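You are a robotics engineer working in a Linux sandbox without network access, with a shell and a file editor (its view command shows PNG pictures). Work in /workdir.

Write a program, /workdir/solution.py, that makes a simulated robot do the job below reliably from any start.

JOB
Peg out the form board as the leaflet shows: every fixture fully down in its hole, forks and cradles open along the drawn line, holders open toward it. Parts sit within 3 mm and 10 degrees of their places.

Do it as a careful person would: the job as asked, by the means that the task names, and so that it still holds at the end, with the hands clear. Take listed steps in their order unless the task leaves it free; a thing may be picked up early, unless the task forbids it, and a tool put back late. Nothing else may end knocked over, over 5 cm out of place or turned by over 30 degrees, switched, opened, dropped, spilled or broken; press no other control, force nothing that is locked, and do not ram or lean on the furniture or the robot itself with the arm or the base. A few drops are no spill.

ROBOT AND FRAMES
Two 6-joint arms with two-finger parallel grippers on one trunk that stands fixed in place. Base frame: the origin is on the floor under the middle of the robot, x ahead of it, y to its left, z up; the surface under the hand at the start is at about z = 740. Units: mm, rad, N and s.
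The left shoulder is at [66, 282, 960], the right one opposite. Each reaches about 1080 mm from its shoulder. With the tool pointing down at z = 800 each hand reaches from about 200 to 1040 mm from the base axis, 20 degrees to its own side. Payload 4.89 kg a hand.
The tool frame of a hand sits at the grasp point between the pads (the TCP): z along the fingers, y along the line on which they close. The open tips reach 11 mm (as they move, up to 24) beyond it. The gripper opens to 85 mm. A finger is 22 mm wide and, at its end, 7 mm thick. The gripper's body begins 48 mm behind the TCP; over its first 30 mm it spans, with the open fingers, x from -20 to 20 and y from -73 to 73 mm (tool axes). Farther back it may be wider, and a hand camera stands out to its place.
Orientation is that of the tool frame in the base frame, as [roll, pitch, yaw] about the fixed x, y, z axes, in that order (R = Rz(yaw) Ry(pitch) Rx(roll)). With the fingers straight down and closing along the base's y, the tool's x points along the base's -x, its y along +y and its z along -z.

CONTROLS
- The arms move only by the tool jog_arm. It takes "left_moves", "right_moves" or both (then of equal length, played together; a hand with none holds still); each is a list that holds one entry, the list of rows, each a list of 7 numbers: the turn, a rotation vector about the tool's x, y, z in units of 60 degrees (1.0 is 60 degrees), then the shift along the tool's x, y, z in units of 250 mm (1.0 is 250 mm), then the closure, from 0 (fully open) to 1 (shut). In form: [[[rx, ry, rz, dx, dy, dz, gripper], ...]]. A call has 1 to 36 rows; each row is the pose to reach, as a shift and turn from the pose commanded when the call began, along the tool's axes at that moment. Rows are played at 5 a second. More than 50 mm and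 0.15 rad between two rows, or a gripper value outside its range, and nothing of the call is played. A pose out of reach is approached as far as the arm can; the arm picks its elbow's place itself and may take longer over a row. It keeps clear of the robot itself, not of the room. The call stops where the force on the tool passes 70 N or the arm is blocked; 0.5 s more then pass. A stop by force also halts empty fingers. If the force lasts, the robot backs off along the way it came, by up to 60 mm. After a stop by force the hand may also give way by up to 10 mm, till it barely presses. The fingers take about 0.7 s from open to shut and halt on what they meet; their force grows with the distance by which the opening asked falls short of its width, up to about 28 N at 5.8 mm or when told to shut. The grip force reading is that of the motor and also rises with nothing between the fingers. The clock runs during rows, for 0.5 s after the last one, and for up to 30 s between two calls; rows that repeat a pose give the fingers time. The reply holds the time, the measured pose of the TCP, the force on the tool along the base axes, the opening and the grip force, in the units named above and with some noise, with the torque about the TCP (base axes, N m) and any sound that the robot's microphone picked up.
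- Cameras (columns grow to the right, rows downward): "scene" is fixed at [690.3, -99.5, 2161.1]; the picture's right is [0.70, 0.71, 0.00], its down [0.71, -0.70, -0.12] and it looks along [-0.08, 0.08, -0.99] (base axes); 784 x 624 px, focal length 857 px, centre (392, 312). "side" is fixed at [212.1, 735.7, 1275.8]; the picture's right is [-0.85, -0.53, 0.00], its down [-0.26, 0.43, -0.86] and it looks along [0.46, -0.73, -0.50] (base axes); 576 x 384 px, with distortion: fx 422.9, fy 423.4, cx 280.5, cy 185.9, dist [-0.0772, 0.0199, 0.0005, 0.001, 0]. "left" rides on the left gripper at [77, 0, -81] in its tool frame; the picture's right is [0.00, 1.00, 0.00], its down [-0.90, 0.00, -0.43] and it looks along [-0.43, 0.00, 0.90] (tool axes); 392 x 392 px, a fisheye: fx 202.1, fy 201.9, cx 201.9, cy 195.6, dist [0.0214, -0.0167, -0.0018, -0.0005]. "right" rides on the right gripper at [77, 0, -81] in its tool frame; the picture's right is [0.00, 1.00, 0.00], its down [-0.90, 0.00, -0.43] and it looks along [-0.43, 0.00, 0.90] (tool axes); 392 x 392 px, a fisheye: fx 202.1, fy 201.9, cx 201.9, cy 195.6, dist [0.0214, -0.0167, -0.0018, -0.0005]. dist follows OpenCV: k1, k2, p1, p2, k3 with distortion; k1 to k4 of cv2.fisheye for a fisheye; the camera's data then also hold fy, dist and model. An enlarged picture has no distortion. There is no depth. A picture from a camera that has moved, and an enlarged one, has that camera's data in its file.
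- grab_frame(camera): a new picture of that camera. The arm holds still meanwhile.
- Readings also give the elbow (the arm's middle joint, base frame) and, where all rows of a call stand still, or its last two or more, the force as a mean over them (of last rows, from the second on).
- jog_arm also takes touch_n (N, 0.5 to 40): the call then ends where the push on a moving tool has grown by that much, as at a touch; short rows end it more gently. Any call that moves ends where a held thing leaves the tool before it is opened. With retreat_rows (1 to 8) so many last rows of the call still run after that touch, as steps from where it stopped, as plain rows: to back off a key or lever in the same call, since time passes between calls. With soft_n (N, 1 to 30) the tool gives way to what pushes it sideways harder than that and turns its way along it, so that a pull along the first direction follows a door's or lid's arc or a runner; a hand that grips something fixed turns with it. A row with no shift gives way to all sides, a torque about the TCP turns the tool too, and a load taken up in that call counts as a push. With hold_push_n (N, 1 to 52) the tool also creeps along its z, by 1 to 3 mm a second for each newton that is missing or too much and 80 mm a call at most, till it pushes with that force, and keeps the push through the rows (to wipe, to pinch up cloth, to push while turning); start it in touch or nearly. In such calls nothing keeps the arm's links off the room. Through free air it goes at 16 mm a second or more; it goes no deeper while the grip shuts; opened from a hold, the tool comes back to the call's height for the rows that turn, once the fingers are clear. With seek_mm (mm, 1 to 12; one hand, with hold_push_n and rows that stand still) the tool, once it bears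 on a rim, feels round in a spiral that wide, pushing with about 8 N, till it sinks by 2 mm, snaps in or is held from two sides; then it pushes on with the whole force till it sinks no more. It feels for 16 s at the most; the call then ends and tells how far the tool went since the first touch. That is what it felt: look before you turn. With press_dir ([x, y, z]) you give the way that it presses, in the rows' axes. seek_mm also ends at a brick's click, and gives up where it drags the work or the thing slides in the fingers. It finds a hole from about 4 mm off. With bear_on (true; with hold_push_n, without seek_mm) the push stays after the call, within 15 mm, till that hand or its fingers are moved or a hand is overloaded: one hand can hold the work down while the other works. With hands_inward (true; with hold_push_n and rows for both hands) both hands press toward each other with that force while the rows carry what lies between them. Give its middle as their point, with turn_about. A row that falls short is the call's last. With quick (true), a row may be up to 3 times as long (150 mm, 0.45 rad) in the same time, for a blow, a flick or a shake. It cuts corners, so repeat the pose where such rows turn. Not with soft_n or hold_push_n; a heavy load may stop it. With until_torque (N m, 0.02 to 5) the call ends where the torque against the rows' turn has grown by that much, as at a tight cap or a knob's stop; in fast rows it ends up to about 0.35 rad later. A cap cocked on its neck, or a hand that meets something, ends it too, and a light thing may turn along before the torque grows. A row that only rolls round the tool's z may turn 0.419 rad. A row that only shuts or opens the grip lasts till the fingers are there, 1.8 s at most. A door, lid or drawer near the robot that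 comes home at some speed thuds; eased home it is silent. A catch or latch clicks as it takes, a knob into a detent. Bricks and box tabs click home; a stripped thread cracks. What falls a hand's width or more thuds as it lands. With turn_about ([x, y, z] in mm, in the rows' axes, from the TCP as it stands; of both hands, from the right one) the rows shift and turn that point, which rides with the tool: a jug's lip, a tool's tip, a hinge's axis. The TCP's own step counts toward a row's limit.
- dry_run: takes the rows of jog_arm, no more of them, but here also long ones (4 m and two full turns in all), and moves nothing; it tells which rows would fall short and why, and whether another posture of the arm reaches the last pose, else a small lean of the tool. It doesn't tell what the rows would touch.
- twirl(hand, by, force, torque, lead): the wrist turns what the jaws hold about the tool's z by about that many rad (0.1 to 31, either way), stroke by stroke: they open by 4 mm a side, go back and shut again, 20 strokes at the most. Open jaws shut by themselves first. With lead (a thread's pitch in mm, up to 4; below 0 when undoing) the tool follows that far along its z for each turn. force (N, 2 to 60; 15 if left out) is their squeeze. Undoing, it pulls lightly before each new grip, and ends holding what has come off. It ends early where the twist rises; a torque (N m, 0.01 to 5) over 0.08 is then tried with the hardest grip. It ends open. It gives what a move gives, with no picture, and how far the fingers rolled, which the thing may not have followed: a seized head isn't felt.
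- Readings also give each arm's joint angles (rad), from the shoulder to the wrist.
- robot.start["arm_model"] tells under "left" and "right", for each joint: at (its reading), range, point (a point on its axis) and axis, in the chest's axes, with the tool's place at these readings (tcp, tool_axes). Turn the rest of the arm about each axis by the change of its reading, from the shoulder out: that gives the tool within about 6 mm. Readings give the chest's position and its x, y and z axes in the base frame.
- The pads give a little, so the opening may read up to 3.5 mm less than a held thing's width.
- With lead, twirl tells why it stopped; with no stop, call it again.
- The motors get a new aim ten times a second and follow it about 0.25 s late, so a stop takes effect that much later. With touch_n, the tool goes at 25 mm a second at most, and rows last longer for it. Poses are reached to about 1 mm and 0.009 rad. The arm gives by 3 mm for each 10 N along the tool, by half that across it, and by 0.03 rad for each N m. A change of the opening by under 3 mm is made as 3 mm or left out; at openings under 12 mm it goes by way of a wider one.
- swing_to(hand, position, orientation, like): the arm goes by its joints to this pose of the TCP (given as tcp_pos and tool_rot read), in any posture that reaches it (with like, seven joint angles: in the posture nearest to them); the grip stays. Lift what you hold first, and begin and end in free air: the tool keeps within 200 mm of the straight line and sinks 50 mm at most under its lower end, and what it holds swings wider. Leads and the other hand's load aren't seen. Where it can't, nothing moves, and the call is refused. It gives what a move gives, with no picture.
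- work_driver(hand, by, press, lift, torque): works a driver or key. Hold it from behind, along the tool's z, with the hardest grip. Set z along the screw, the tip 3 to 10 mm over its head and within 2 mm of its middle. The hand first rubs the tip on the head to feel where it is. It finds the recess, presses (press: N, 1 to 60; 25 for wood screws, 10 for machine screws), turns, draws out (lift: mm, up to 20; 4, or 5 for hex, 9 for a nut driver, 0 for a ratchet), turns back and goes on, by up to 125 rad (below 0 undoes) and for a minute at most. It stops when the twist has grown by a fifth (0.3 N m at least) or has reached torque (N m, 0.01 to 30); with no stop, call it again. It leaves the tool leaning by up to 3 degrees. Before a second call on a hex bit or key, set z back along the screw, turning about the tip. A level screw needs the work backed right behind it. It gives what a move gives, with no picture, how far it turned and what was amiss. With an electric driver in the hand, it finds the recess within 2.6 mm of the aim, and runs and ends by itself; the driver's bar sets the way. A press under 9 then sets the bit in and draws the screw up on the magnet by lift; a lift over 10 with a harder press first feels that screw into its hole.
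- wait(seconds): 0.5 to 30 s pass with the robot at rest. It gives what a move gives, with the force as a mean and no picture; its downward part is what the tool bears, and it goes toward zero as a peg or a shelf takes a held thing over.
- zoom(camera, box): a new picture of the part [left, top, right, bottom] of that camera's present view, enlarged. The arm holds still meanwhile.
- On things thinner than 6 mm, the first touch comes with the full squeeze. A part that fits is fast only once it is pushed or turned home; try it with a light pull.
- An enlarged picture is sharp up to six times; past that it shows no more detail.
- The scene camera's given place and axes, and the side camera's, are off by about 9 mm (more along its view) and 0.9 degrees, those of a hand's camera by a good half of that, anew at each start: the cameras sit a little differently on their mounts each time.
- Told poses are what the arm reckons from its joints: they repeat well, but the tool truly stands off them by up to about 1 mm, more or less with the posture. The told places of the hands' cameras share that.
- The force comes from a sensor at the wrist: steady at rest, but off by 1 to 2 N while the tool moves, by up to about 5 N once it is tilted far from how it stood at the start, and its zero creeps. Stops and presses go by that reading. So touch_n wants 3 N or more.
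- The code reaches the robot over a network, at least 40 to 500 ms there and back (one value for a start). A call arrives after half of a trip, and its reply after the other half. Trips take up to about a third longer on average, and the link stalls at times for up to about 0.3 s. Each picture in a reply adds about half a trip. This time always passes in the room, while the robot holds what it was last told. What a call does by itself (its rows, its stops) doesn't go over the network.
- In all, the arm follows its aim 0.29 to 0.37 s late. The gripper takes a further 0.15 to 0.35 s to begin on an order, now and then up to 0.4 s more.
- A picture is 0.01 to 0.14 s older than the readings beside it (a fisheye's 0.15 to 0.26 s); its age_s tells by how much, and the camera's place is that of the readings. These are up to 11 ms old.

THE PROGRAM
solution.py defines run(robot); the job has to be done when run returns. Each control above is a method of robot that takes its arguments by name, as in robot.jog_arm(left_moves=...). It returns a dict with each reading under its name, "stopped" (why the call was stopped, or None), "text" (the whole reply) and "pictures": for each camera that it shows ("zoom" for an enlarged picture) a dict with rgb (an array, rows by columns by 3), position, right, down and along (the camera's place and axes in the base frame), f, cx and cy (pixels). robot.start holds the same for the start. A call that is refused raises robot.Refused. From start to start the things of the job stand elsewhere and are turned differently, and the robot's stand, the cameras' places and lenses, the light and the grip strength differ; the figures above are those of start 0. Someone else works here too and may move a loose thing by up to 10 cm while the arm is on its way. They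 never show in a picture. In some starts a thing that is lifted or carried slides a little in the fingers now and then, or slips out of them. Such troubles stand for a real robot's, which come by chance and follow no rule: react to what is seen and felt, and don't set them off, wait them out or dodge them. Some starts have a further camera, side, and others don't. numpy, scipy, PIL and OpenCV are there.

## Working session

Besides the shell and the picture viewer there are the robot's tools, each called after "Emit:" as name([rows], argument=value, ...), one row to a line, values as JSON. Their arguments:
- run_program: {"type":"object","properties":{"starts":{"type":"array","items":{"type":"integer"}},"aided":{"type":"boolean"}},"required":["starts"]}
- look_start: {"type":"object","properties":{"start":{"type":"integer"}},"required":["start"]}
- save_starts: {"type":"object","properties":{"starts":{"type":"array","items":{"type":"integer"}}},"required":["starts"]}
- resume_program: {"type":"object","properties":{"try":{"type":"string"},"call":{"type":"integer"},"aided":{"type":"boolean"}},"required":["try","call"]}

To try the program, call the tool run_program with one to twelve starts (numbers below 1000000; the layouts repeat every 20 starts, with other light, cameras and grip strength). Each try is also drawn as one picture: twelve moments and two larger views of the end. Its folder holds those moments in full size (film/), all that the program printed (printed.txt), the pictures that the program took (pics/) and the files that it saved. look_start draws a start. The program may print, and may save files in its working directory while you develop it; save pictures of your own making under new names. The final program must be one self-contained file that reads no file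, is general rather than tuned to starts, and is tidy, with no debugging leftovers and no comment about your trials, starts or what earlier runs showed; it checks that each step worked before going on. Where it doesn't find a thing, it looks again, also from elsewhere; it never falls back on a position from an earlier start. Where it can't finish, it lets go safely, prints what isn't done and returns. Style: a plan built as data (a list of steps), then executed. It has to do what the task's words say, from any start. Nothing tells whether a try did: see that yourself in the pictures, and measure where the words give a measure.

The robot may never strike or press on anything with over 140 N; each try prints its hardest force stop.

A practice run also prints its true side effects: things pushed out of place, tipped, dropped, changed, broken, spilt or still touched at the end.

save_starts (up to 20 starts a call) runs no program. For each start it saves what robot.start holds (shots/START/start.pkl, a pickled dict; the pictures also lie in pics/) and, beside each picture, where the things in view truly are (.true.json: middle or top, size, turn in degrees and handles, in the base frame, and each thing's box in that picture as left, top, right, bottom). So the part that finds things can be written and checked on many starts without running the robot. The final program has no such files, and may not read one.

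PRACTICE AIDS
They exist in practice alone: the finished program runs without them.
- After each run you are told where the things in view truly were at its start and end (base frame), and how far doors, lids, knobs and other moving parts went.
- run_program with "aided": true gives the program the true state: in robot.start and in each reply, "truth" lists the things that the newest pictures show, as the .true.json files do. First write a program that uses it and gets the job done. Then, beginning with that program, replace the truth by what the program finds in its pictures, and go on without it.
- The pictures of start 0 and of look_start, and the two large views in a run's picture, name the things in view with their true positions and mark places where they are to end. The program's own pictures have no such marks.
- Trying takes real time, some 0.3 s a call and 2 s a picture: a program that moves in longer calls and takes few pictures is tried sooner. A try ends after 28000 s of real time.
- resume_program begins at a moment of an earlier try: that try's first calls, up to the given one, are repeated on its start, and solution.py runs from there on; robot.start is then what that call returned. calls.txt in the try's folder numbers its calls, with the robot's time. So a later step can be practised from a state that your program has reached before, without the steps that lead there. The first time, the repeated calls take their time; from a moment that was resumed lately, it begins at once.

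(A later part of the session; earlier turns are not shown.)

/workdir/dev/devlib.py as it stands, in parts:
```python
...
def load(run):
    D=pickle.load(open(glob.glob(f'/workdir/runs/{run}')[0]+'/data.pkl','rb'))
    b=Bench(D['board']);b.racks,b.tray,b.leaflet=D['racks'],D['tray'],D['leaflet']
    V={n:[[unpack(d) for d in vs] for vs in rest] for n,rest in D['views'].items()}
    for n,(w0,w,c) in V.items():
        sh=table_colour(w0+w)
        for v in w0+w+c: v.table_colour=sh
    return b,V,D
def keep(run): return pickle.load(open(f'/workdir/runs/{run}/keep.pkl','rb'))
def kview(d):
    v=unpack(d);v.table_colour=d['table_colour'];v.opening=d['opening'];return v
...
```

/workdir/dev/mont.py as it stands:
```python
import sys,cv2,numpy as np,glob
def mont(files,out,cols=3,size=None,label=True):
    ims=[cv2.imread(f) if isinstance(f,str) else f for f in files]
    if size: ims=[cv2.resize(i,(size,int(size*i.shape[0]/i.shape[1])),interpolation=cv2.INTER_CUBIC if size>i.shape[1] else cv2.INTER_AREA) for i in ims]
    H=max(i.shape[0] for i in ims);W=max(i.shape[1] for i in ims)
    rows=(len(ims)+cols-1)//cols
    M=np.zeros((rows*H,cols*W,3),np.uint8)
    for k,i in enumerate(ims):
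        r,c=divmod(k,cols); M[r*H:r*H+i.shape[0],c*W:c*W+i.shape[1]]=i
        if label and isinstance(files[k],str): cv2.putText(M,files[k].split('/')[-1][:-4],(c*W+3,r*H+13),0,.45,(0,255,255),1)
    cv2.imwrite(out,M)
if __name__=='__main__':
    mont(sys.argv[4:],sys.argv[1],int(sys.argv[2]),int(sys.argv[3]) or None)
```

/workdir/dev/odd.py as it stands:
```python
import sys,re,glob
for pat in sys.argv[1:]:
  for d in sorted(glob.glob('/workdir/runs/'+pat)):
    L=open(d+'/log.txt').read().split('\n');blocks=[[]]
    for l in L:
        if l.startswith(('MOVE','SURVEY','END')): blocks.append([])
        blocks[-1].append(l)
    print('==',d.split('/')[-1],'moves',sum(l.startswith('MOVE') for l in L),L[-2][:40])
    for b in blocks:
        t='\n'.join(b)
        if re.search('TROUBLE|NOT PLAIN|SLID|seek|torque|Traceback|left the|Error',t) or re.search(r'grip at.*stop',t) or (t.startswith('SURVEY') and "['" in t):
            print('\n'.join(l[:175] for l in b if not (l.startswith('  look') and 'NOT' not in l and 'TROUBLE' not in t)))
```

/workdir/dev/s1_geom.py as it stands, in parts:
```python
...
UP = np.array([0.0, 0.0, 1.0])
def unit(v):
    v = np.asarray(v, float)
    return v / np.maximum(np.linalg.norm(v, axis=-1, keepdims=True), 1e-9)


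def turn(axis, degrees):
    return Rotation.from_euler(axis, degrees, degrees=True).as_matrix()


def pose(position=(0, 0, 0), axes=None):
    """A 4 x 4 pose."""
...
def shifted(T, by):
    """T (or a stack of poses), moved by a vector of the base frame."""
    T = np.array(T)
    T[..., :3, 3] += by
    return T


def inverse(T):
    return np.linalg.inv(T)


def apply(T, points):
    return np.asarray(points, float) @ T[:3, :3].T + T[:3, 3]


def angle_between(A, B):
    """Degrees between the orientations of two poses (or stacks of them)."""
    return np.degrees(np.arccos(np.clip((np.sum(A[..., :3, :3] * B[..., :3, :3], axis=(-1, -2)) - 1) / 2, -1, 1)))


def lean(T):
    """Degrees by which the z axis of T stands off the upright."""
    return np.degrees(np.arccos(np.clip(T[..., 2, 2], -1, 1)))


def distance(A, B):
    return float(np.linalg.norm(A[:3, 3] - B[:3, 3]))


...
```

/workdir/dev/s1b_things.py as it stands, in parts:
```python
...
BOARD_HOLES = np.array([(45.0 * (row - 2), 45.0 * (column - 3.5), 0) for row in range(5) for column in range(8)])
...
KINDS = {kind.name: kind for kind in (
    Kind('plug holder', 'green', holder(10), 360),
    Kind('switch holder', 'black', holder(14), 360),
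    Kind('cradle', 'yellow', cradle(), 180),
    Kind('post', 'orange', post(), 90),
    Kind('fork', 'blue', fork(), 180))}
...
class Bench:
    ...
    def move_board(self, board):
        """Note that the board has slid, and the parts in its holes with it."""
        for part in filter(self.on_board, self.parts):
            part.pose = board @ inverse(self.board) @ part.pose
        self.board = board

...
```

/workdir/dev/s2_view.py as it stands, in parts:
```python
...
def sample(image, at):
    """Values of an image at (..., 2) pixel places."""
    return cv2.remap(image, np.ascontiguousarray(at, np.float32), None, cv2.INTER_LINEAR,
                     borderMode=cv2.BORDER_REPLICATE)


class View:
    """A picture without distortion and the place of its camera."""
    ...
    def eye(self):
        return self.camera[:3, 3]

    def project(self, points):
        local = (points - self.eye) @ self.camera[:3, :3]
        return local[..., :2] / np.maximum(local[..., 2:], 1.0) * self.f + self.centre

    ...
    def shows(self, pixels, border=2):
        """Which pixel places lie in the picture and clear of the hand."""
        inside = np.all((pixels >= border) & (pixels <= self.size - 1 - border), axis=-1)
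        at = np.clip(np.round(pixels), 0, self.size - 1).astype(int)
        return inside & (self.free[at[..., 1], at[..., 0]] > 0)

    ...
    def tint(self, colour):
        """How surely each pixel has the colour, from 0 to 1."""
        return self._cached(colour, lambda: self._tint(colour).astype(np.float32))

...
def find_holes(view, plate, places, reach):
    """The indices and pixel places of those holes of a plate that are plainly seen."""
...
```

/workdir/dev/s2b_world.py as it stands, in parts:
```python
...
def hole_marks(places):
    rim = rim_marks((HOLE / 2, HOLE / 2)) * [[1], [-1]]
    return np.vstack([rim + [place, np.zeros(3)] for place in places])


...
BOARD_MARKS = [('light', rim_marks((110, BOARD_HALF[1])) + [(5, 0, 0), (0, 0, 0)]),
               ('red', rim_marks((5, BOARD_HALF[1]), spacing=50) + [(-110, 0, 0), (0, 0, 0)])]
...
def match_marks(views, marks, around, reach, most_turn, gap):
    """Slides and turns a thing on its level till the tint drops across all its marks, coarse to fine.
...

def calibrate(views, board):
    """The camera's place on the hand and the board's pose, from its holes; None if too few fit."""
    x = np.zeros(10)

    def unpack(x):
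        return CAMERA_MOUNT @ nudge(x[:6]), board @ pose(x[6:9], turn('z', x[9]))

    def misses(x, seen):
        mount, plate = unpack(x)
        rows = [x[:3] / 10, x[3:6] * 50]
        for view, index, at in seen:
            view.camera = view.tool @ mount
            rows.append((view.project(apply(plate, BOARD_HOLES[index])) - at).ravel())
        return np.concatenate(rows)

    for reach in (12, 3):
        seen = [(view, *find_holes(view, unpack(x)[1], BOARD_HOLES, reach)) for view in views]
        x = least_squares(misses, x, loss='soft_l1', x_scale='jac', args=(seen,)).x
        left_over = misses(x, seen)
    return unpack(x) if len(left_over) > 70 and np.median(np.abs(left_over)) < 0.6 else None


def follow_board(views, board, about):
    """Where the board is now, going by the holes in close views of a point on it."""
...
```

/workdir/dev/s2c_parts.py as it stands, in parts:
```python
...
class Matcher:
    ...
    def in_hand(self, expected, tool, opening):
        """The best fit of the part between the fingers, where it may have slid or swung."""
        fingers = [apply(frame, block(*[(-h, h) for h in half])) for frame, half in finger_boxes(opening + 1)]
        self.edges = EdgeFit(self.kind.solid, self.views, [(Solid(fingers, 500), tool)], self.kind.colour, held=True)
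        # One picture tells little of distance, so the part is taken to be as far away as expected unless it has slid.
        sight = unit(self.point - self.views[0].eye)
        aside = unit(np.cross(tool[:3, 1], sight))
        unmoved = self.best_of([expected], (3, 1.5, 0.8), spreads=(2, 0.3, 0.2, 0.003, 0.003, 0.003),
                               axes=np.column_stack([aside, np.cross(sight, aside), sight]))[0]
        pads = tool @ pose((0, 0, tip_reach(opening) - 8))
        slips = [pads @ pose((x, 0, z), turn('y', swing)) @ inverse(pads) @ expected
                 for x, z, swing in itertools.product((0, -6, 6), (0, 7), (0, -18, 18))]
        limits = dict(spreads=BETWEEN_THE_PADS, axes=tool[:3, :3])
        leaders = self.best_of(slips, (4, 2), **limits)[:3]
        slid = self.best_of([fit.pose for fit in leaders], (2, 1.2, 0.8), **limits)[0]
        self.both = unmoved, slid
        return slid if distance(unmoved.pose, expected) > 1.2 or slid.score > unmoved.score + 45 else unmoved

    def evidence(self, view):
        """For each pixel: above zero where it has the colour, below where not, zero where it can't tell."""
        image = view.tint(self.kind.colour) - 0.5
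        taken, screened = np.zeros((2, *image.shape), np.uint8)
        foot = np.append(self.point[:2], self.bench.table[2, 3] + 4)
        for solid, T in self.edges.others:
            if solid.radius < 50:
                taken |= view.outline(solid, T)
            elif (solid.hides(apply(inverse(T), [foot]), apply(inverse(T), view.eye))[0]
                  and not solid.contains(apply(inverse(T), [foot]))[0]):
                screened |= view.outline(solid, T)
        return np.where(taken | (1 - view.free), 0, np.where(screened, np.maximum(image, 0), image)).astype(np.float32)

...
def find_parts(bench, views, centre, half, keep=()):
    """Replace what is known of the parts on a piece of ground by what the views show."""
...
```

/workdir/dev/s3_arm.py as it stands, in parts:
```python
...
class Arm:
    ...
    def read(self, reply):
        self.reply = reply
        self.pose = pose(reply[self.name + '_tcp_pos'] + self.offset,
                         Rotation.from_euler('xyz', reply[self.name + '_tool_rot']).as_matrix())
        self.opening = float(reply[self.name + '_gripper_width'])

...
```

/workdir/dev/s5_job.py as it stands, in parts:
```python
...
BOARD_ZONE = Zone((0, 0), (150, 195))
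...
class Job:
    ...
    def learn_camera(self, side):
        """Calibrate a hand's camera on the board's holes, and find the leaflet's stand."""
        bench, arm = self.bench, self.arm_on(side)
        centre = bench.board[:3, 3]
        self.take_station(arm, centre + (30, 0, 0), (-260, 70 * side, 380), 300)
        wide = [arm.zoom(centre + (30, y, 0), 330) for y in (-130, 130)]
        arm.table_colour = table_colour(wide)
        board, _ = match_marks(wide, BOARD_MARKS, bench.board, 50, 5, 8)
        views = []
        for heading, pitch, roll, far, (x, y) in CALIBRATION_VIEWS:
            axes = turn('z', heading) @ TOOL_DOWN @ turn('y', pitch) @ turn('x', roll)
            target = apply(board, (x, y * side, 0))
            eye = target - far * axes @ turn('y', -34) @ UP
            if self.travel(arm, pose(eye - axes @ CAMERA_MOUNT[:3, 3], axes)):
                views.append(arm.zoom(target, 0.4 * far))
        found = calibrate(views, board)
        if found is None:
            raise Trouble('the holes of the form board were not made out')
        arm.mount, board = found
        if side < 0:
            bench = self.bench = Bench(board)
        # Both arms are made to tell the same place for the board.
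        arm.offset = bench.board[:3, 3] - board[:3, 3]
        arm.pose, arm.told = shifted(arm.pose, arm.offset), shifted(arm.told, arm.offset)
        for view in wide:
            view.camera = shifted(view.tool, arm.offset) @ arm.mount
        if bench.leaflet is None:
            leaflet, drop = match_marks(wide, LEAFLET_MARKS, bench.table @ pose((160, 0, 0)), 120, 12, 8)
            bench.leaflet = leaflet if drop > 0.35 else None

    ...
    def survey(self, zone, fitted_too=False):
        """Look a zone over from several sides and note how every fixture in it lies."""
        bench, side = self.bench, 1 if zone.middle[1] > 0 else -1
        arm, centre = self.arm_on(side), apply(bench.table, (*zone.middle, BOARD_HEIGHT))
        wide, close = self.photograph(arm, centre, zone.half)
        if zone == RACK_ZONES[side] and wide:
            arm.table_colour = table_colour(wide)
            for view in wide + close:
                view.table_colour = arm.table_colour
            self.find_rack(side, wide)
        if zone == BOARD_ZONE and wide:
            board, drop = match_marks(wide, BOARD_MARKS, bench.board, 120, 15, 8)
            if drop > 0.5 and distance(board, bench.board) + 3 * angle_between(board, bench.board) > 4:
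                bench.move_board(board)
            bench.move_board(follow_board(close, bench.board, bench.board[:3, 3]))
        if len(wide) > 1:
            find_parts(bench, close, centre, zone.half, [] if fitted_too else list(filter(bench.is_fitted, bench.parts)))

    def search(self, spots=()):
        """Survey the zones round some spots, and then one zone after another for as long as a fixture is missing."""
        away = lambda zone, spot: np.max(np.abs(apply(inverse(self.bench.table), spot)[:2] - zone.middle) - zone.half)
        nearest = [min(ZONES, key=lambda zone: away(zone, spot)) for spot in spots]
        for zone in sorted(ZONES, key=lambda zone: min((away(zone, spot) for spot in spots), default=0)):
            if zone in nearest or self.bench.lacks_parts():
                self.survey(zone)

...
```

```bash
cd /workdir/dev; python3 odd.py '014_start2[4689]' '014_start32' | cut -c1-190
```

```text
== 014_start24 moves 23 END real 1189 cpu 274 pics 195
MOVE t321 l sw:up(-119,236,3) y176 -> T(0,-158) c0.58 w28/38 tilt 2/0 tipz 5 cam 0
  grip at (-0.0,0.7,-0.5)r(0.0,-0.1,0.0) w38.1 
  hand w27.9 #15 s100 o0.83 c0.76 (-2.4,-0.0,3.5)r(-0.3,2.0,0.2) 
     un 50 (-0.3,-0.0,-0.2)r(-0.0,0.0,0.0) sl 100 (-2.4,-0.0,3.5)r(-0.3,2.0,0.2) TRUE (0.7,0.1,0.7) tilt 2 SLID
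  board (-0.1,-0.2,0.0) 0.01 5
  lower (-0.2,-0.5,9.2) stop
    play ['hold_push_n'] t358 z-0.1 w27.9 None
    play ['hold_push_n', 'seek_mm'] t362 z-11.8 w27.9  it sank and bears again, or is held from two side
MOVE t691 r po:up(28,-378,8) y36 -> T(-90,23) c1.06 w19/29 tilt 0/0 tipz 18 cam 0
  grip at (-0.5,0.8,0.5)r(-0.0,-0.1,-0.3) w28.8 
  hand w18.3 #43 s66 o0.88 c0.99 (0.3,-0.1,0.3)r(0.0,0.0,0.0) 
     un 66 (0.3,-0.1,0.3)r(0.0,0.0,0.0) sl 72 (-0.9,-0.5,2.4)r(0.6,1.2,-0.0) TRUE (0.7,-0.5,-0.8) tilt 1 
  board (-0.1,-0.1,0.0) -0.00 3
  lower (-0.7,-0.4,11.1) stop
    play ['hold_push_n', 'until_torque'] t730 z-3.6 w18.3 None
    play ['hold_push_n'] t731 z-8.1 w18.3 None
SURVEY#66 [  2. -34.] 24 parts 19 -> 17 fitted 0 ['pl:L179(2,123,21) h54 xz0.0', 'pl:L179(92,122,21) h36 xz0.0', 'pl:L179(-87,124,21) h98 xz0.0', 'cr:L178(92,77,20) h-15 xz0.0
MOVE t552 l cr:L178(92,77,20) h-15 xz0.0 -> table(-203,-41) c3.58 w20/30 tilt 30/60 tipz 13 cam 87
  look#67 s23 o0.66 c0.96 (0.1,-0.9,0.0)r(0.0,0.0,-0.3) NOT PLAIN
  TROUBLE the part was not where it had been [[92.0, 77.0, 20.0]]
  board (1.8,-0.2,0.0) -0.02 123
SURVEY#68 [0. 0.] 24 parts 17 -> 19 fitted 19 ['sw:seat(-90,-157,9) y90', 'fo:seat(-89,67,16) y87', 'pl:seat(-90,158,9) y-89', 'sw:seat(0,-157,9) y90', 'pl:seat(0,157,9) y-89'
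== 014_start26 moves 22 END real 1092 cpu 158 pics 151
MOVE t746 r po:up(100,-211,8) y84 -> T(-90,-68) c1.02 w19/29 tilt 0/0 tipz 18 cam 0
  grip at (-0.1,-0.1,0.1)r(-0.1,0.1,0.2) w28.9 
  hand w18.2 #36 s67 o0.85 c0.99 (0.1,-0.1,0.1)r(-0.0,-0.0,0.0) 
     un 67 (0.1,-0.1,0.1)r(-0.0,-0.0,0.0) sl 74 (-1.4,-0.1,2.8)r(-0.1,0.9,0.0) TRUE (-0.8,0.5,-0.7) tilt 0 
  board (-0.1,0.3,0.0) 0.00 3
  lower (1.0,0.1,9.5) stop
    play ['hold_push_n', 'until_torque'] t779 z0.6 w18.2 None
    play ['hold_push_n', 'until_torque'] t782 z0.2 w18.2  the torque grew by the amount asked; the commande
    play ['hold_push_n'] t784 z0.1 w18.2 None
    play ['hold_push_n', 'until_torque'] t789 z-6.5 w18.2  the torque grew by the amount asked; the commande
    play ['hold_push_n'] t792 z-4.5 w18.2 None
== 014_start28 moves 21 END real 1013 cpu 165 pics 163
MOVE t77 r po:up(-79,-213,9) y53 -> T(-90,23) c1.02 w19/29 tilt 0/0 tipz 18 cam 0
  grip at (0.0,0.3,-0.1)r(0.0,-0.1,0.3) w29.3 
  hand w18.5 #31 s68 o0.84 c0.95 (0.2,-0.1,0.2)r(0.0,-0.0,0.0) 
     un 68 (0.2,-0.1,0.2)r(0.0,-0.0,0.0) sl 80 (-1.8,-0.2,3.4)r(0.3,0.8,0.0) TRUE (-0.1,-0.6,0.0) tilt 0 
  board (0.8,-0.1,0.0) 0.05 2
  lower (0.1,0.2,11.1) stop
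    play ['hold_push_n', 'until_torque'] t566 z-0.4 w18.5 None
    play ['hold_push_n', 'until_torque'] t573 z-5.0 w18.5 None
    play ['hold_push_n'] t575 z-3.0 w18.5 None
MOVE t647 r po:up(-118,-365,10) y15 -> T(90,22) c1.02 w19/29 tilt 1/0 tipz 18 cam 0
  grip at (0.4,0.5,0.0)r(-0.1,0.2,0.1) w29.3 
  hand w18.5 #40 s74 o0.89 c0.99 (0.0,0.1,0.1)r(-0.0,-0.0,0.0) 
     un 74 (0.0,0.1,0.1)r(-0.0,-0.0,0.0) sl 84 (-2.0,0.2,2.7)r(-0.2,0.0,0.0) TRUE (-0.9,-0.3,0.0) tilt 1 
  board (0.5,-1.0,0.0) 0.01 4
  lower (0.4,-0.9,12.9) stop
    play ['hold_push_n', 'until_torque'] t682 z-0.9 w18.5 None
    play ['hold_push_n', 'until_torque'] t690 z-7.3 w18.5 None
    play ['hold_push_n'] t692 z-4.9 w18.5 None
MOVE t744 r fo:seat(-30,-346,20) y90 -> T(0,68) c0.38 w20/30 tilt 0/0 tipz 12 cam 0
  grip at (0.8,0.3,-0.6)r(0.0,-0.0,0.2) w29.9 
  hand w20.0 #46 s49 o0.58 c0.76 (-0.6,0.1,-0.4)r(0.0,-0.0,0.0) NOT PLAIN
     un 49 (-0.6,0.1,-0.4)r(0.0,-0.0,0.0) sl 66 (-3.6,0.1,4.0)r(0.1,1.2,0.0)  
  board (-0.2,-0.4,0.0) -0.04 5
  lower (0.0,-0.0,2.0) stop
== 014_start29 moves 25 END real 1112 cpu 168 pics 175
MOVE t320 r po:up(200,-289,8) y56 -> T(90,22) c1.00 w19/29 tilt 0/0 tipz 14 cam 0
  grip at (-0.2,-0.6,0.4)r(-0.2,-0.4,0.1) w29.2 
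  hand w17.9 #43 s73 o0.89 c0.97 (-0.0,0.1,0.0)r(-0.0,0.0,0.0) 
     un 73 (-0.0,0.1,0.0)r(-0.0,0.0,0.0) sl 76 (-0.4,0.3,1.2)r(-0.4,1.3,0.0) TRUE (0.3,-0.4,-0.4) tilt 1 
  board (-0.2,0.3,-0.0) 0.04 4
  lower (0.7,-0.1,9.6) stop
    play ['hold_push_n', 'until_torque'] t758 z-3.4 w18.3  the torque grew by the amount asked; the commande
    play ['hold_push_n'] t760 z-7.0 w18.3 None
== 014_start32 moves 23 END real 1185 cpu 190 pics 215
MOVE t149 l pl:seat(-28,295,12) y0 -> T(-90,158) c0.33 w20/30 tilt 0/0 tipz 7 cam 0
  grip at (-0.2,-0.3,0.1)r(-0.0,-0.1,0.2) w29.9 
  hand w20.0 #3 s83 o0.95 c1.00 (0.0,0.0,4.2)r(-0.0,-3.1,-0.2) 
     un 72 (2.5,-0.0,2.0)r(-0.0,-0.0,-0.0) sl 83 (0.0,0.0,4.2)r(-0.0,-3.1,-0.2) TRUE (0.3,0.3,3.8) tilt 3 SLID
  board (0.2,-0.1,0.0) -0.00 1
  lower (0.1,0.1,0.5) stop
MOVE t90 r sw:L90(-205,90,-7) h89 xz-1.0 -> T(0,-158) c1.79 w28/38 tilt 60/30 tipz 10 cam -50
  look#16 s-67 o0.10 c0.00 (0.2,0.0,-0.0)r(0.0,-0.0,-2.4) NOT PLAIN
  TROUBLE the part was not where it had been [[-205.0, 90.0, -7.0]]
SURVEY#17 [-235.  130.] 16 parts 19 -> 19 fitted 4 ['sw:L89(-262,41,-7) h76 xz-1.0']
MOVE t571 r po:up(14,-213,9) y69 -> T(-90,22) c1.01 w19/29 tilt 0/0 tipz 18 cam 0
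  grip at (-0.2,-0.3,-0.4)r(-0.4,-0.1,0.0) w29.2 
  hand w18.4 #33 s67 o0.82 c0.99 (0.5,0.0,0.4)r(-0.0,0.0,0.0) 
     un 67 (0.5,0.0,0.4)r(-0.0,0.0,0.0) sl 80 (-1.5,0.1,3.8)r(-0.6,1.3,0.0) TRUE (-0.2,-0.2,-0.2) tilt 0 
  board (0.2,-0.3,0.0) 0.03 2
  lower (0.2,0.1,10.4) stop
    play ['hold_push_n', 'until_torque'] t669 z-4.3 w18.4  the torque grew by the amount asked; the commande
    play ['hold_push_n'] t671 z-5.9 w18.4 None
MOVE t714 r po:up(118,-231,8) y40 -> T(90,23) c1.02 w19/29 tilt 0/0 tipz 18 cam 0
  grip at (-0.2,0.3,-0.6)r(-0.2,-0.2,0.2) w29.2 
  hand w18.4 #39 s63 o0.82 c0.97 (0.4,-0.2,0.4)r(0.0,0.0,0.0) 
     un 63 (0.4,-0.2,0.4)r(0.0,0.0,0.0) sl 77 (-1.6,-0.5,4.0)r(0.2,1.9,0.0) TRUE (0.8,-0.2,0.1) tilt 1 
  board (0.3,-0.0,0.0) 0.01 3
  lower (-0.1,0.2,11.1) stop
    play ['hold_push_n', 'until_torque'] t742 z-1.3 w18.4 None
    play ['hold_push_n', 'until_torque'] t749 z-5.1 w18.4 None
    play ['hold_push_n'] t751 z-1.4 w18.4 None
    play ['hold_push_n'] t753 z-3.5 w18.4 None
MOVE t760 r po:up(-18,-377,9) y31 -> T(-90,-68) c1.07 w19/29 tilt 1/0 tipz 18 cam 0
  look#41 s71 o0.95 c0.99 (0.4,-0.0,-0.0)r(-0.0,0.0,-0.2) 
  grip at (-0.6,0.3,-0.2)r(-0.1,0.1,-0.1) w29.2 
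  hand w18.4 #42 s74 o0.96 c0.98 (-1.3,-0.6,4.2)r(0.5,1.7,0.0) 
     un 61 (0.9,-0.3,0.7)r(0.0,0.0,0.0) sl 74 (-1.3,-0.6,4.2)r(0.5,1.7,0.0) TRUE (0.3,0.0,-0.6) tilt 1 SLID
  board (0.2,-0.0,0.0) -0.00 3
  lower (-0.1,0.5,8.4) stop
    play ['hold_push_n'] t793 z0.0 w18.4 None
    play ['hold_push_n', 'seek_mm'] t810 z-4.3 w18.4 None
    play ['hold_push_n'] t812 z0.1 w18.4 None
  look#43 s-35 o0.15 c0.17 (1.3,-0.2,0.0)r(0.1,-0.0,-0.0) NOT PLAIN
  TROUBLE the part is not as it was put [[-90.0, -68.0, 15.0]]
  board (-0.5,0.4,0.0) -0.02 193
SURVEY#44 [ 0. -0.] 24 parts 18 -> 19 fitted 11 ['po:L91(-70,-46,10) h41 xz-0.6']
```

```bash
cd /workdir/dev; ls ../runs/014_start27/pics | grep zoom.json | tr '\n' ' ' | sed 's/_zoom.json//g' | cut -c400-1100; cat ../runs/014_start27/pics/456_zoom.json 2>/dev/null | head -c 600; sed -n '452,500p' ../runs/014_start27/calls.txt | cut -c1-40 | tr '\n' ';'
```

```text
 308 311 317 322 330 335 340 343 352 357 364 369 374 376 386 391 396 401 406 410 417 422 428 434 439 443 451 456 459 464 469 472 481 486 489 497 503 506 507 508 509 510 511 512 514 515 516 517 518 519 520 522 523 524 525 526 527 528 530 531 532 533 534 535 536 544 557 558 559 560 561 562 563 568 569 570 571 572 573 574 576 577 578 579 580 581 582 585 586 587 588 589 590 591 601 606 612 614 615 616 617 618 619 620 625 626 627 628 629 630 631 636 637 638 639 640 641 642 644 645 646 647 648 649 650 652 657 663 673 679 684 689 690 691 692 693 694 695 700 701 702 703 704 706 707 709 710 711 712 713 714 715 718 719 720 721 722 723 724 727 733 738 742 748 753 757 763 768 
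{"position": [704.9, -161.5, 918.9], "right": [-1.0, -0.0035, 0.0071], "down": [-0.0, 0.9018, 0.432], "along": [-0.0079, 0.432, -0.9018], "f": 709.2, "cx": 177.7, "cy": 130.4, "age_s": 0.216}452 989.3 s jog_arm;453 992.7 s jog_arm;454 994.4 s jog_arm;455 996.6 s jog_arm;456 996.7 s zoom;457 999.5 s jog_arm;458 1000.6 s wait;459 1000.8 s zoom;460 1001.0 s zoom;461 1001.2 s zoom;462 1001.5 s zoom;463 1001.7 s zoom;464 1001.9 s zoom;465 1002.1 s zoom;466 1005.1 s jog_arm;467 1005.3 s zoom;468 1005.5 s zoom;469 1005.7 s zoom;470 1005.9 s zoom;471 1006.1 s zoom;472 1006.4 s zoom;473 1006.6 s zoom;474 1011.3 s jog_arm;475 1011.5 s zoom;476 1011.7 s zoom;477 1011.9 s zoom;478 1012.1 s zoom;479 1012.3 s zoom;480 1012.5 s zoom;481 1012.8 s zoom;482 1014.9 s jog_arm;483 1015.0 s zoom;484 1015.2 s zoom;485 1015.5 s zoom;486 1015.7 s zoom;487 1015.9 s zoom;488 1016.1 s zoom;489 1016.3 s zoom;490 1047.9 s jog_arm;491 1053.1 s jog_arm;492 1054.3 s wait;493 1055.4 s wait;494 1056.5 s wait;495 1060.9 s jog_arm;496 1061.2 s zoom;497 1065.1 s jog_arm;498 1066.9 s jog_arm;499 1068.7 s jog_arm;500 1070.8 s jog_arm;
```

```bash
cd /workdir/dev; cat >> devlib.py <<'E'
import json
def wides(run,n):
    """wide views (from pics/) that belong to the close views of survey n"""
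    k=keep(run)[n];close=[kview(d) for d in k['views']]
    files=sorted(glob.glob(f'/workdir/runs/{run}/pics/*_zoom.json'),key=lambda f:int(os.path.basename(f).split('_')[0]))
    J=[json.load(open(f)) for f in files];out=[];seen=set()
    for v in close:
        key=tuple(v.eye.round())
        if key in seen: continue
        seen.add(key)
        for i,(f,j) in enumerate(zip(files,J)):
            if abs(j['cx']-v.centre[0]-.5)<.01 and abs(j['cy']-v.centre[1]-.5)<.01 and abs(j['f']-v.f)<.01:
                rgb=cv2.imread(f.replace('.json','.png'))[:,:,::-1]
                if rgb.shape==v.rgb.shape and np.abs(rgb.astype(int)-v.rgb).mean()<.5:
                    w=dict(J[i-1],rgb=cv2.imread(files[i-1].replace('.json','.png'))[:,:,::-1].copy())
                    out.append(View(w,v.camera,v.tool,v.opening,v.table_colour));break
    return out,close,k
E
cat > t_board.py <<'E'
from devlib import *
run,n=sys.argv[1],int(sys.argv[2])
wide,close,k=wides(run,n);K=keep(run);true=K[n-1]['bench']['board']
board,drop=match_marks(wide,BOARD_MARKS,true,120,15,8)
print(len(wide),(inverse(true)@board)[:3,3].round(1),drop)
ims=[]
for v in wide:
    im=cv2.resize(v.rgb[:,:,::-1],None,fx=1.5,fy=1.5)
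    for T,c in((true,(0,255,0)),(board,(255,0,255))):
        for _,m in BOARD_MARKS:
            for p in v.project(apply(T,m[:,0])): cv2.circle(im,tuple((p*1.5).astype(int)),1,c,-1)
    ims.append(im)
cv2.imwrite('/tmp/a.png',np.vstack([np.hstack(ims[:2]),np.hstack(ims[2:4])]))
for T in(true,board):
  for gap in(8,4,2):
    r=[]
    for colour,m in BOARD_MARKS:
        t=0;c=0
        for view in wide:
            i,o=(view.project(apply(T,m[:,0]+s*gap*m[:,1]))[None] for s in(-1,1));seen=view.shows(i)&view.shows(o)
            t+=np.sum(seen*np.clip(sample(view.tint(colour),i)-sample(view.tint(colour),o),-1,1));c+=seen.sum()
        r+=[round(t,1),c]
    print(gap,r)
E
OMP_NUM_THREADS=1 python3 t_board.py 014_start27 65
```

```text
4 [-2.  36.4  0. ] 0.6552874272263894
8 [np.float32(115.6), np.int64(189), np.float32(37.8), np.int64(64)]
4 [np.float32(135.7), np.int64(189), np.float32(56.2), np.int64(64)]
2 [np.float32(118.0), np.int64(189), np.float32(37.2), np.int64(64)]
8 [np.float32(86.7), np.int64(190), np.float32(34.5), np.int64(63)]
4 [np.float32(124.3), np.int64(190), np.float32(43.9), np.int64(64)]
2 [np.float32(113.1), np.int64(190), np.float32(34.4), np.int64(64)]
```

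View /tmp/a.png

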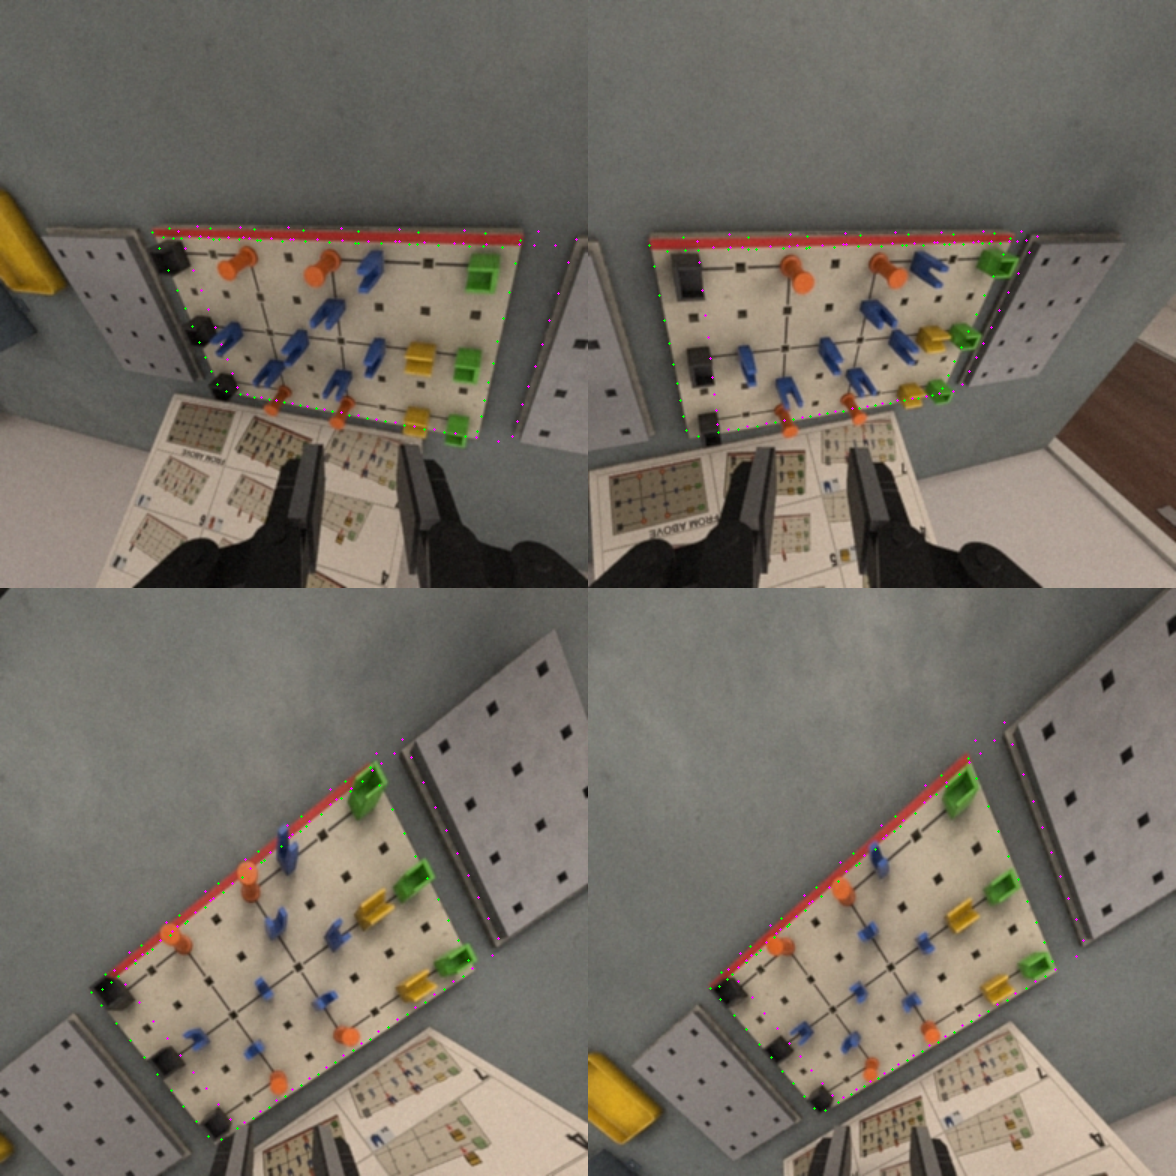

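```bash
cd /workdir/dev; cat > t_slides.py <<'E'
from devlib import *
import re
for d in sorted(glob.glob('/workdir/runs/01[34]_*')):
    run=os.path.basename(d);K=keep(run)
    for n,k in enumerate(K):
        if not k['tag'].startswith('hand'): continue
        kind=KINDS[k['kind']];tool=k['views'][0]['tool'];e=k['before'];f=k['after']
        mid=apply(e,kind.solid.middle);est=apply(f,kind.solid.middle)-mid
        t=k.get('truth');tr=None if t is None else np.array(t['centre'])-mid
        if (tr is not None and np.linalg.norm(tr)>2.2) or np.linalg.norm(est)>1.5:
            y=tool[:3,1];h=unit(np.cross(y,UP));h*=np.sign(h@tool[:3,0] or 1)
            show=lambda v:'(h%.1f y%.1f z%.1f)'%(v@h,v@y,v[2])
            rot=np.degrees(tool[:3,:3].T@Rotation.from_matrix(f[:3,:3]@e[:3,:3].T).as_rotvec())
            print(run,n,k['kind'][:4],'tilt %d cam %d'%(180-lean(tool),100*tool[2,0]),'est',show(est),'swing %.1f'%rot[1],'true',show(tr) if tr is not None else '-', t and t.get('tilt'))
E
OMP_NUM_THREADS=1 python3 t_slides.py; python3 odd.py '014_start3[01]' | grep -v "^  grip at\|^  board" | cut -c1-170
```

```text
013_start1 38 crad tilt 0 cam 0 est (h-9.3 y0.2 z-9.2) swing 0.5 true (h-9.3 y0.6 z-8.6) 1
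013_start1 41 crad tilt 0 cam 0 est (h0.3 y0.0 z-0.3) swing 0.0 true (h-1.8 y1.3 z-1.5) 0
013_start2 9 plug tilt 29 cam -49 est (h-1.4 y-0.1 z-3.5) swing 2.5 true (h-0.4 y0.1 z-3.4) 1
013_start2 34 post tilt 0 cam 0 est (h-3.5 y1.5 z1.6) swing -1.9 true (h-1.1 y1.0 z4.4) 5
013_start2 35 post tilt 3 cam 3 est (h2.0 y-0.3 z0.5) swing 5.6 true (h4.9 y-0.8 z3.5) 5
013_start2 49 post tilt 29 cam -49 est (h-2.6 y0.1 z2.0) swing 7.6 true (h-1.5 y-1.3 z2.2) 6
014_start24 15 swit tilt 0 cam 0 est (h-2.7 y-0.1 z-3.5) swing 2.0 true (h1.1 y-0.1 z-0.5) 2
014_start27 76 swit tilt 44 cam 70 est (h0.3 y0.1 z0.1) swing 0.0 true (h5.1 y-0.3 z6.3) 82
014_start30 52 crad tilt 45 cam 71 est (h-3.1 y-0.2 z-14.7) swing -6.3 true (h-3.4 y0.1 z-15.0) 7
014_start31 16 swit tilt 0 cam 0 est (h-2.7 y0.0 z-4.4) swing 1.0 true (h-0.2 y0.1 z-2.1) 0
014_start31 19 swit tilt 0 cam 0 est (h-1.4 y-0.0 z-5.5) swing 1.1 true (h0.8 y-0.4 z-4.0) 1
014_start31 69 fork tilt 30 cam -50 est (h-3.9 y0.1 z-5.3) swing 10.5 true (h0.2 y-0.3 z-4.4) 5
014_start32 3 plug tilt 0 cam 0 est (h0.5 y0.0 z-4.2) swing -3.1 true (h0.4 y0.1 z-4.0) 3
014_start32 42 post tilt 0 cam 0 est (h-1.7 y-0.5 z-4.2) swing 1.7 true (h0.3 y0.0 z0.6) 1
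== 014_start30 moves 31 END real 2033 cpu 330 pics 483
MOVE t410 l sw:seat(27,345,12) y-90 -> T(0,-157) c0.55 w28/38 tilt 15/15 tipz 12 cam -26
  look#16 s101 o0.98 c0.96 (0.1,0.5,-0.0)r(-0.0,-0.0,0.6) 
    play [] t437 z28.7 w0.0  the held thing left the tool; the commanded pose 
  TROUBLE the part slipped out of the fingers [[23.0, 261.0, 116.0]]
SURVEY#17 [ 16. 315.] 24 parts 18 -> 19 fitted 4 ['sw:L89(75,301,13) h-18 xz1.0']
MOVE t620 l sw:L89(-205,90,-7) h89 xz1.0 -> T(0,-158) c1.62 w28/38 tilt 45/45 tipz 15 cam -71
  look#26 s120 o0.94 c0.80 (-0.1,-0.6,-0.0)r(-0.0,0.0,-0.2) 
    play [] t642 z-0.6 w0.0  the held thing left the tool; the commanded pose 
  TROUBLE the part slipped out of the fingers [[-28.0, -104.0, 59.0]]
SURVEY#38 [ 0. -1.] 18 parts 18 -> 19 fitted 5 ['sw:L90(-42,-130,10) h-17 xz1.0']
MOVE t1206 l cr:L90(-203,92,-7) h100 xz0.0 -> T(90,112) c1.94 w26/36 tilt 45/45 tipz 13 cam 71
  look#47 s100 o0.97 c1.00 (-0.3,-1.0,0.0)r(0.0,-0.0,0.3) 
    play [] t1225 z24.8 w0.0  the held thing left the tool; the commanded pose 
  TROUBLE the part slipped out of the fingers [[-51.0, 113.0, 84.0]]
SURVEY#48 [-0. -1.] 18 parts 18 -> 19 fitted 7 ['cr:L90(-4,56,12) h5 xz-1.0']
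MOVE t1297 r cr:L89(-205,89,-5) h89 xz-1.0 -> T(90,113) c2.24 w21/31 tilt 45/45 tipz 16 cam 71
  hand w20.7 #52 s89 o0.84 c0.92 (-13.2,-0.2,7.5)r(-0.1,-6.3,0.1) 
     un 13 (-1.5,-0.2,-1.1)r(-0.0,-0.0,-0.0) sl 89 (-13.2,-0.2,7.5)r(-0.1,-6.3,0.1) TRUE (-13.1,0.1,8.0) tilt 7 SLID
  lower (-0.1,0.3,0.2) 
MOVE t1234 l po:L90(-204,-91,-8) h-90 xz-0.9 -> T(-90,22) c2.16 w14/24 tilt 30/60 tipz 17 cam -87
  look#65 s98 o0.89 c0.99 (0.4,-0.6,0.0)r(0.0,-0.0,0.3) 
    play [] t1537 z0.0 w0.0  the held thing left the tool; the commanded pose 
  TROUBLE the part slipped out of the fingers [[-188.0, -86.0, 60.0]]
SURVEY#66 [-234. -131.] 16 parts 18 -> 19 fitted 11 ['po:L90(-192,-89,-8) h-103 xz-0.9']
MOVE t1748 r fo:seat(16,-350,19) y88 -> T(0,-112) c0.38 w20/30 tilt 0/0 tipz 12 cam 0
  look#79 s91 o0.94 c1.00 (-0.2,-0.5,-0.0)r(-0.0,-0.0,-0.3) 
    play [] t1785 z2.2 w0.0  the held thing left the tool; the commanded pose 
  TROUBLE the part slipped out of the fingers [[-256.0, -113.0, 63.0]]
SURVEY#80 [-235. -130.] 16 parts 18 -> 19 fitted 15 ['fo:L89(-226,-137,-8) h-34 xz0.0']
== 014_start31 moves 26 END real 1287 cpu 192 pics 247
MOVE t104 r pl:L90(-205,0,-8) h89 xz0.0 -> T(90,158) c1.80 w22/32 tilt 60/30 tipz 11 cam -50
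  look#10 s67 o0.90 c1.00 (-0.1,0.3,-0.0)r(-0.0,-0.0,-0.1) 
    play [] t354 z0.2 w0.0  the held thing left the tool; the commanded pose 
  TROUBLE the part slipped out of the fingers [[-157.0, 3.0, 60.0]]
SURVEY#11 [-235.  130.] 16 parts 18 -> 19 fitted 2 ['pl:L90(-151,-12,-7) h91 xz-1.0']
MOVE t427 l sw:seat(-76,238,12) y-171 -> T(-90,-158) c0.30 w28/38 tilt 1/0 tipz 9 cam 0
  hand w28.1 #16 s97 o0.87 c0.87 (-2.5,-0.0,4.4)r(0.1,1.0,0.3) 
     un 42 (-0.1,-0.0,-0.1)r(0.0,-0.0,0.0) sl 97 (-2.5,-0.0,4.4)r(0.1,1.0,0.3) TRUE (0.1,0.3,1.8) tilt 0 SLID
  lower (-0.0,-1.1,-0.3) 
MOVE t476 l sw:seat(84,307,12) y-172 -> T(0,-157) c0.30 w28/38 tilt 0/0 tipz 9 cam 0
  hand w28.1 #19 s89 o0.84 c0.79 (-1.2,-0.1,5.5)r(0.4,1.1,0.2) 
     un 49 (1.0,0.0,0.8)r(0.0,-0.0,0.0) sl 89 (-1.2,-0.1,5.5)r(0.4,1.1,0.2) TRUE (1.1,-0.3,3.7) tilt 1 SLID
  lower (-0.6,-1.0,-1.5) 
MOVE t829 r po:up(70,-211,8) y28 -> T(90,22) c1.03 w19/29 tilt 0/0 tipz 22 cam 0
  hand w18.5 #41 s58 o0.79 c0.91 (0.2,-0.1,0.2)r(0.0,0.0,0.0) 
     un 58 (0.2,-0.1,0.2)r(0.0,0.0,0.0) sl 66 (-1.3,-0.1,2.9)r(0.2,0.9,0.0) TRUE (1.0,-0.4,-0.1) tilt 0 
  lower (0.1,0.3,10.9) stop
    play ['hold_push_n', 'until_torque'] t860 z-3.5 w18.5 None
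    play ['hold_push_n'] t862 z-7.6 w18.5 None
MOVE t870 r po:up(-118,-293,8) y66 -> T(-90,-67) c1.04 w19/29 tilt 0/0 tipz 18 cam 0
  hand w18.5 #44 s60 o0.78 c0.94 (-0.3,0.1,-0.2)r(-0.0,0.0,-0.0) 
     un 60 (-0.3,0.1,-0.2)r(-0.0,0.0,-0.0) sl 70 (-2.6,0.3,3.6)r(-0.4,1.4,-0.1) TRUE (-0.0,-0.1,-0.5) tilt 0 
  lower (0.6,-0.2,9.3) stop
    play ['hold_push_n', 'until_torque'] t904 z1.1 w18.5 None
    play ['hold_push_n', 'until_torque'] t912 z-6.0 w18.5 None
    play ['hold_push_n'] t914 z-2.3 w18.5 None
MOVE t1040 r fo:seat(28,-345,19) y90 -> T(0,-112) c0.37 w20/30 tilt 0/0 tipz 12 cam 0
  look#55 s87 o0.94 c1.00 (-0.0,-0.2,-0.0)r(-0.0,0.0,-0.1) 
    play [] t1064 z27.0 w0.0  the held thing left the tool; the commanded pose 
  TROUBLE the part slipped out of the fingers [[24.0, -315.0, 115.0]]
SURVEY#56 [  15. -315.] 24 parts 18 -> 19 fitted 15 ['fo:L90(54,-418,-12) h-107 xz-1.0']
MOVE t1193 r fo:L90(54,-417,-12) h-107 xz-1.0 -> table(-205,16) c3.67 w20/30 tilt 1/0 tipz 10 cam 0
  look#66 s96 o0.89 c1.00 (0.0,0.2,-0.0)r(-0.0,0.0,0.0) 
    play [] t1212 z26.2 w0.0  the held thing left the tool; the commanded pose 
  TROUBLE the part slipped out of the fingers [[-83.0, -188.0, 86.0]]
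SURVEY#67 [  15. -315.] 24 parts 18 -> 19 fitted 18 ['fo:L90(-49,-248,9) h-105 xz-1.0']
MOVE t1240 r fo:L90(-49,-248,9) h-105 xz-1.0 -> spare(0,23) c3.02 w20/30 tilt 60/30 tipz 14 cam -50
  hand w20.0 #69 s79 o0.76 c0.87 (1.7,0.1,4.9)r(0.1,10.5,-0.1) 
     un 41 (2.2,0.0,1.8)r(0.0,-0.0,0.0) sl 79 (1.7,0.1,4.9)r(0.1,10.5,-0.1) TRUE (2.4,-0.3,3.7) tilt 5 SLID
  lower (1.0,-0.1,1.2) stop
```

```bash
cd /workdir/dev; python3 - <<'PY'
s=open('s2b_world.py').read()
s=s.replace('''def calibrate(views, board):''','''def match_board(views, around, reach, most_turn):
    """The board's pose by its outline, and then by outline and holes together."""
    rough, _ = match_marks(views, BOARD_MARKS, around, reach, most_turn, 8)
    return match_marks(views, BOARD_MARKS + [('light', hole_marks(BOARD_HOLES))], rough, 60, 1.5, 4)[0]


def holes_shown(views, board):
    return sum(len(find_holes(view, board, BOARD_HOLES, 4)[0]) for view in views)


def calibrate(views, board):''')
open('s2b_world.py','w').write(s)

s=open('s2c_parts.py').read()
old=s[s.index("        self.both = unmoved, slid"):s.index("    def evidence")]
new='''        self.both = unmoved, slid
        if distance(unmoved.pose, expected) < 1.2 and slid.score < unmoved.score + 45:
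            return unmoved
        # Blur makes a part seem a little too far away. Within that doubt it is taken to have slid straight down.
        level = unit(np.cross(tool[:3, 1], UP))
        rate = sight @ level
        drift = (apply(slid.pose, self.kind.solid.middle) - self.point) @ level - 2 * rate
        too_far = 2 + rate * drift / (rate ** 2 + 0.06) if abs(drift) < 3.7 * abs(rate) + 0.5 else 1.5
        return slid._replace(pose=shifted(slid.pose, -too_far * sight))

'''
s=s.replace(old,new)
open('s2c_parts.py','w').write(s)

s=open('s5_job.py').read()
s=s.replace("board, _ = match_marks(wide, BOARD_MARKS, bench.board, 50, 5, 8)","board = match_board(wide, bench.board, 50, 5)")
old=s[s.index("        if zone == BOARD_ZONE and wide:"):s.index("    def search(")]
new='''        if zone == BOARD_ZONE and wide:
            matched = match_board(wide, bench.board, 120, 15)
            if holes_shown(close, matched) > 1.05 * holes_shown(close, bench.board) + 5:
                bench.move_board(matched)
                fitted_too = True
            bench.move_board(follow_board(close, bench.board, bench.board[:3, 3]))
        if len(wide) > 1:
            find_parts(bench, close, centre, zone.half, [] if fitted_too else list(filter(bench.is_fitted, bench.parts)))

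'''
s=s.replace(old,new)
open('s5_job.py','w').write(s)
PY
cat > t_board.py <<'E'
from devlib import *
rng=np.random.default_rng(0)
for d in sorted(glob.glob('/workdir/runs/01[34]_*')):
    run=os.path.basename(d);K=keep(run);first=K[2]['bench']['board']
    for n,k in enumerate(K):
        if k['tag']=='survey' and k['views'] and tuple(k['half'])==(150,195):
            wide,close,_=wides(run,n);out=[];t=time.time()
            for i in range(3):
                g=first@pose(np.append(rng.uniform(-70,70,2),0)*(i>0),turn('z',rng.uniform(-10,10)*(i>0)))
                m=match_board(wide,g,120,15);out.append('%.1f/%.1f:%d'%(distance(m,first),angle_between(m,first),holes_shown(close,m)))
            print(run,n,len(wide),out,[holes_shown(close,first@pose(v)) for v in((0,0,0),(0,45,0),(0,-45,0),(45,0,0))],'%.0fs'%(time.time()-t),flush=True)
E
OMP_NUM_THREADS=1 python3 t_board.py
```

```text
013_start1 76 4 ['0.0/0.0:137', '0.7/0.1:137', '0.9/0.1:137'] [137, 128, 124, 118] 28s
013_start2 37 4 ['0.7/0.0:220', '1.0/0.0:220', '0.8/0.0:220'] [220, 211, 207, 186] 19s
013_start2 72 4 ['0.7/0.0:141', '0.8/0.0:141', '0.8/0.0:141'] [141, 132, 128, 120] 18s
013_start3 64 4 ['0.7/0.0:132', '0.6/0.0:132', '0.9/0.2:133'] [132, 124, 122, 114] 21s
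013_start5 69 2 ['1.4/0.0:66', '1.0/0.1:66', '0.9/0.0:67'] [66, 62, 60, 57] 11s
014_start24 66 4 ['0.0/0.0:127', '0.4/0.2:128', '0.2/0.2:127'] [127, 118, 118, 110] 19s
014_start24 68 4 ['0.7/0.0:123', '0.5/0.1:123', '0.2/0.1:122'] [122, 113, 114, 106] 27s
014_start26 65 2 ['1.0/0.0:50', '1.0/0.0:49', '0.7/0.1:49'] [50, 47, 47, 43] 12s
014_start27 65 4 ['0.7/0.0:128', '0.7/0.1:130', '0.8/0.0:129'] [129, 121, 118, 109] 26s
014_start27 67 4 ['0.7/0.0:127', '1.0/0.1:128', '1.0/0.0:127'] [128, 121, 117, 108] 24s
014_start27 78 4 ['0.7/0.0:133', '0.4/0.0:132', '0.4/0.0:132'] [132, 120, 114, 115] 23s
014_start28 63 4 ['1.6/0.0:130', '1.4/0.1:132', '1.5/0.0:131'] [131, 124, 120, 111] 22s
014_start29 75 4 ['0.7/0.0:135', '0.9/0.0:136', '1.1/0.0:136'] [135, 126, 124, 116] 23s
014_start30 27 3 ['1.0/0.0:182', '0.9/0.2:182', '1.3/0.0:183'] [183, 170, 176, 153] 18s
014_start30 38 3 ['1.0/0.0:181', '1.1/0.0:183', '1.4/0.1:182'] [182, 171, 174, 152] 17s
014_start30 48 3 ['0.7/0.0:166', '0.9/0.0:166', '1.2/0.1:167'] [167, 160, 159, 137] 15s
014_start30 96 3 ['1.6/0.3:96', '1.2/0.1:96', '1.2/0.2:95'] [95, 90, 88, 81] 15s
014_start31 74 5 ['0.0/0.0:112', '0.3/0.0:112', '0.1/0.1:111'] [112, 106, 102, 97] 17s
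014_start32 44 4 ['0.7/0.0:193', '0.7/0.0:197', '0.9/0.1:194'] [194, 184, 183, 166] 14s
014_start32 69 4 ['1.0/0.0:135', '0.7/0.1:136', '0.2/0.2:135'] [136, 127, 123, 116] 14s
```

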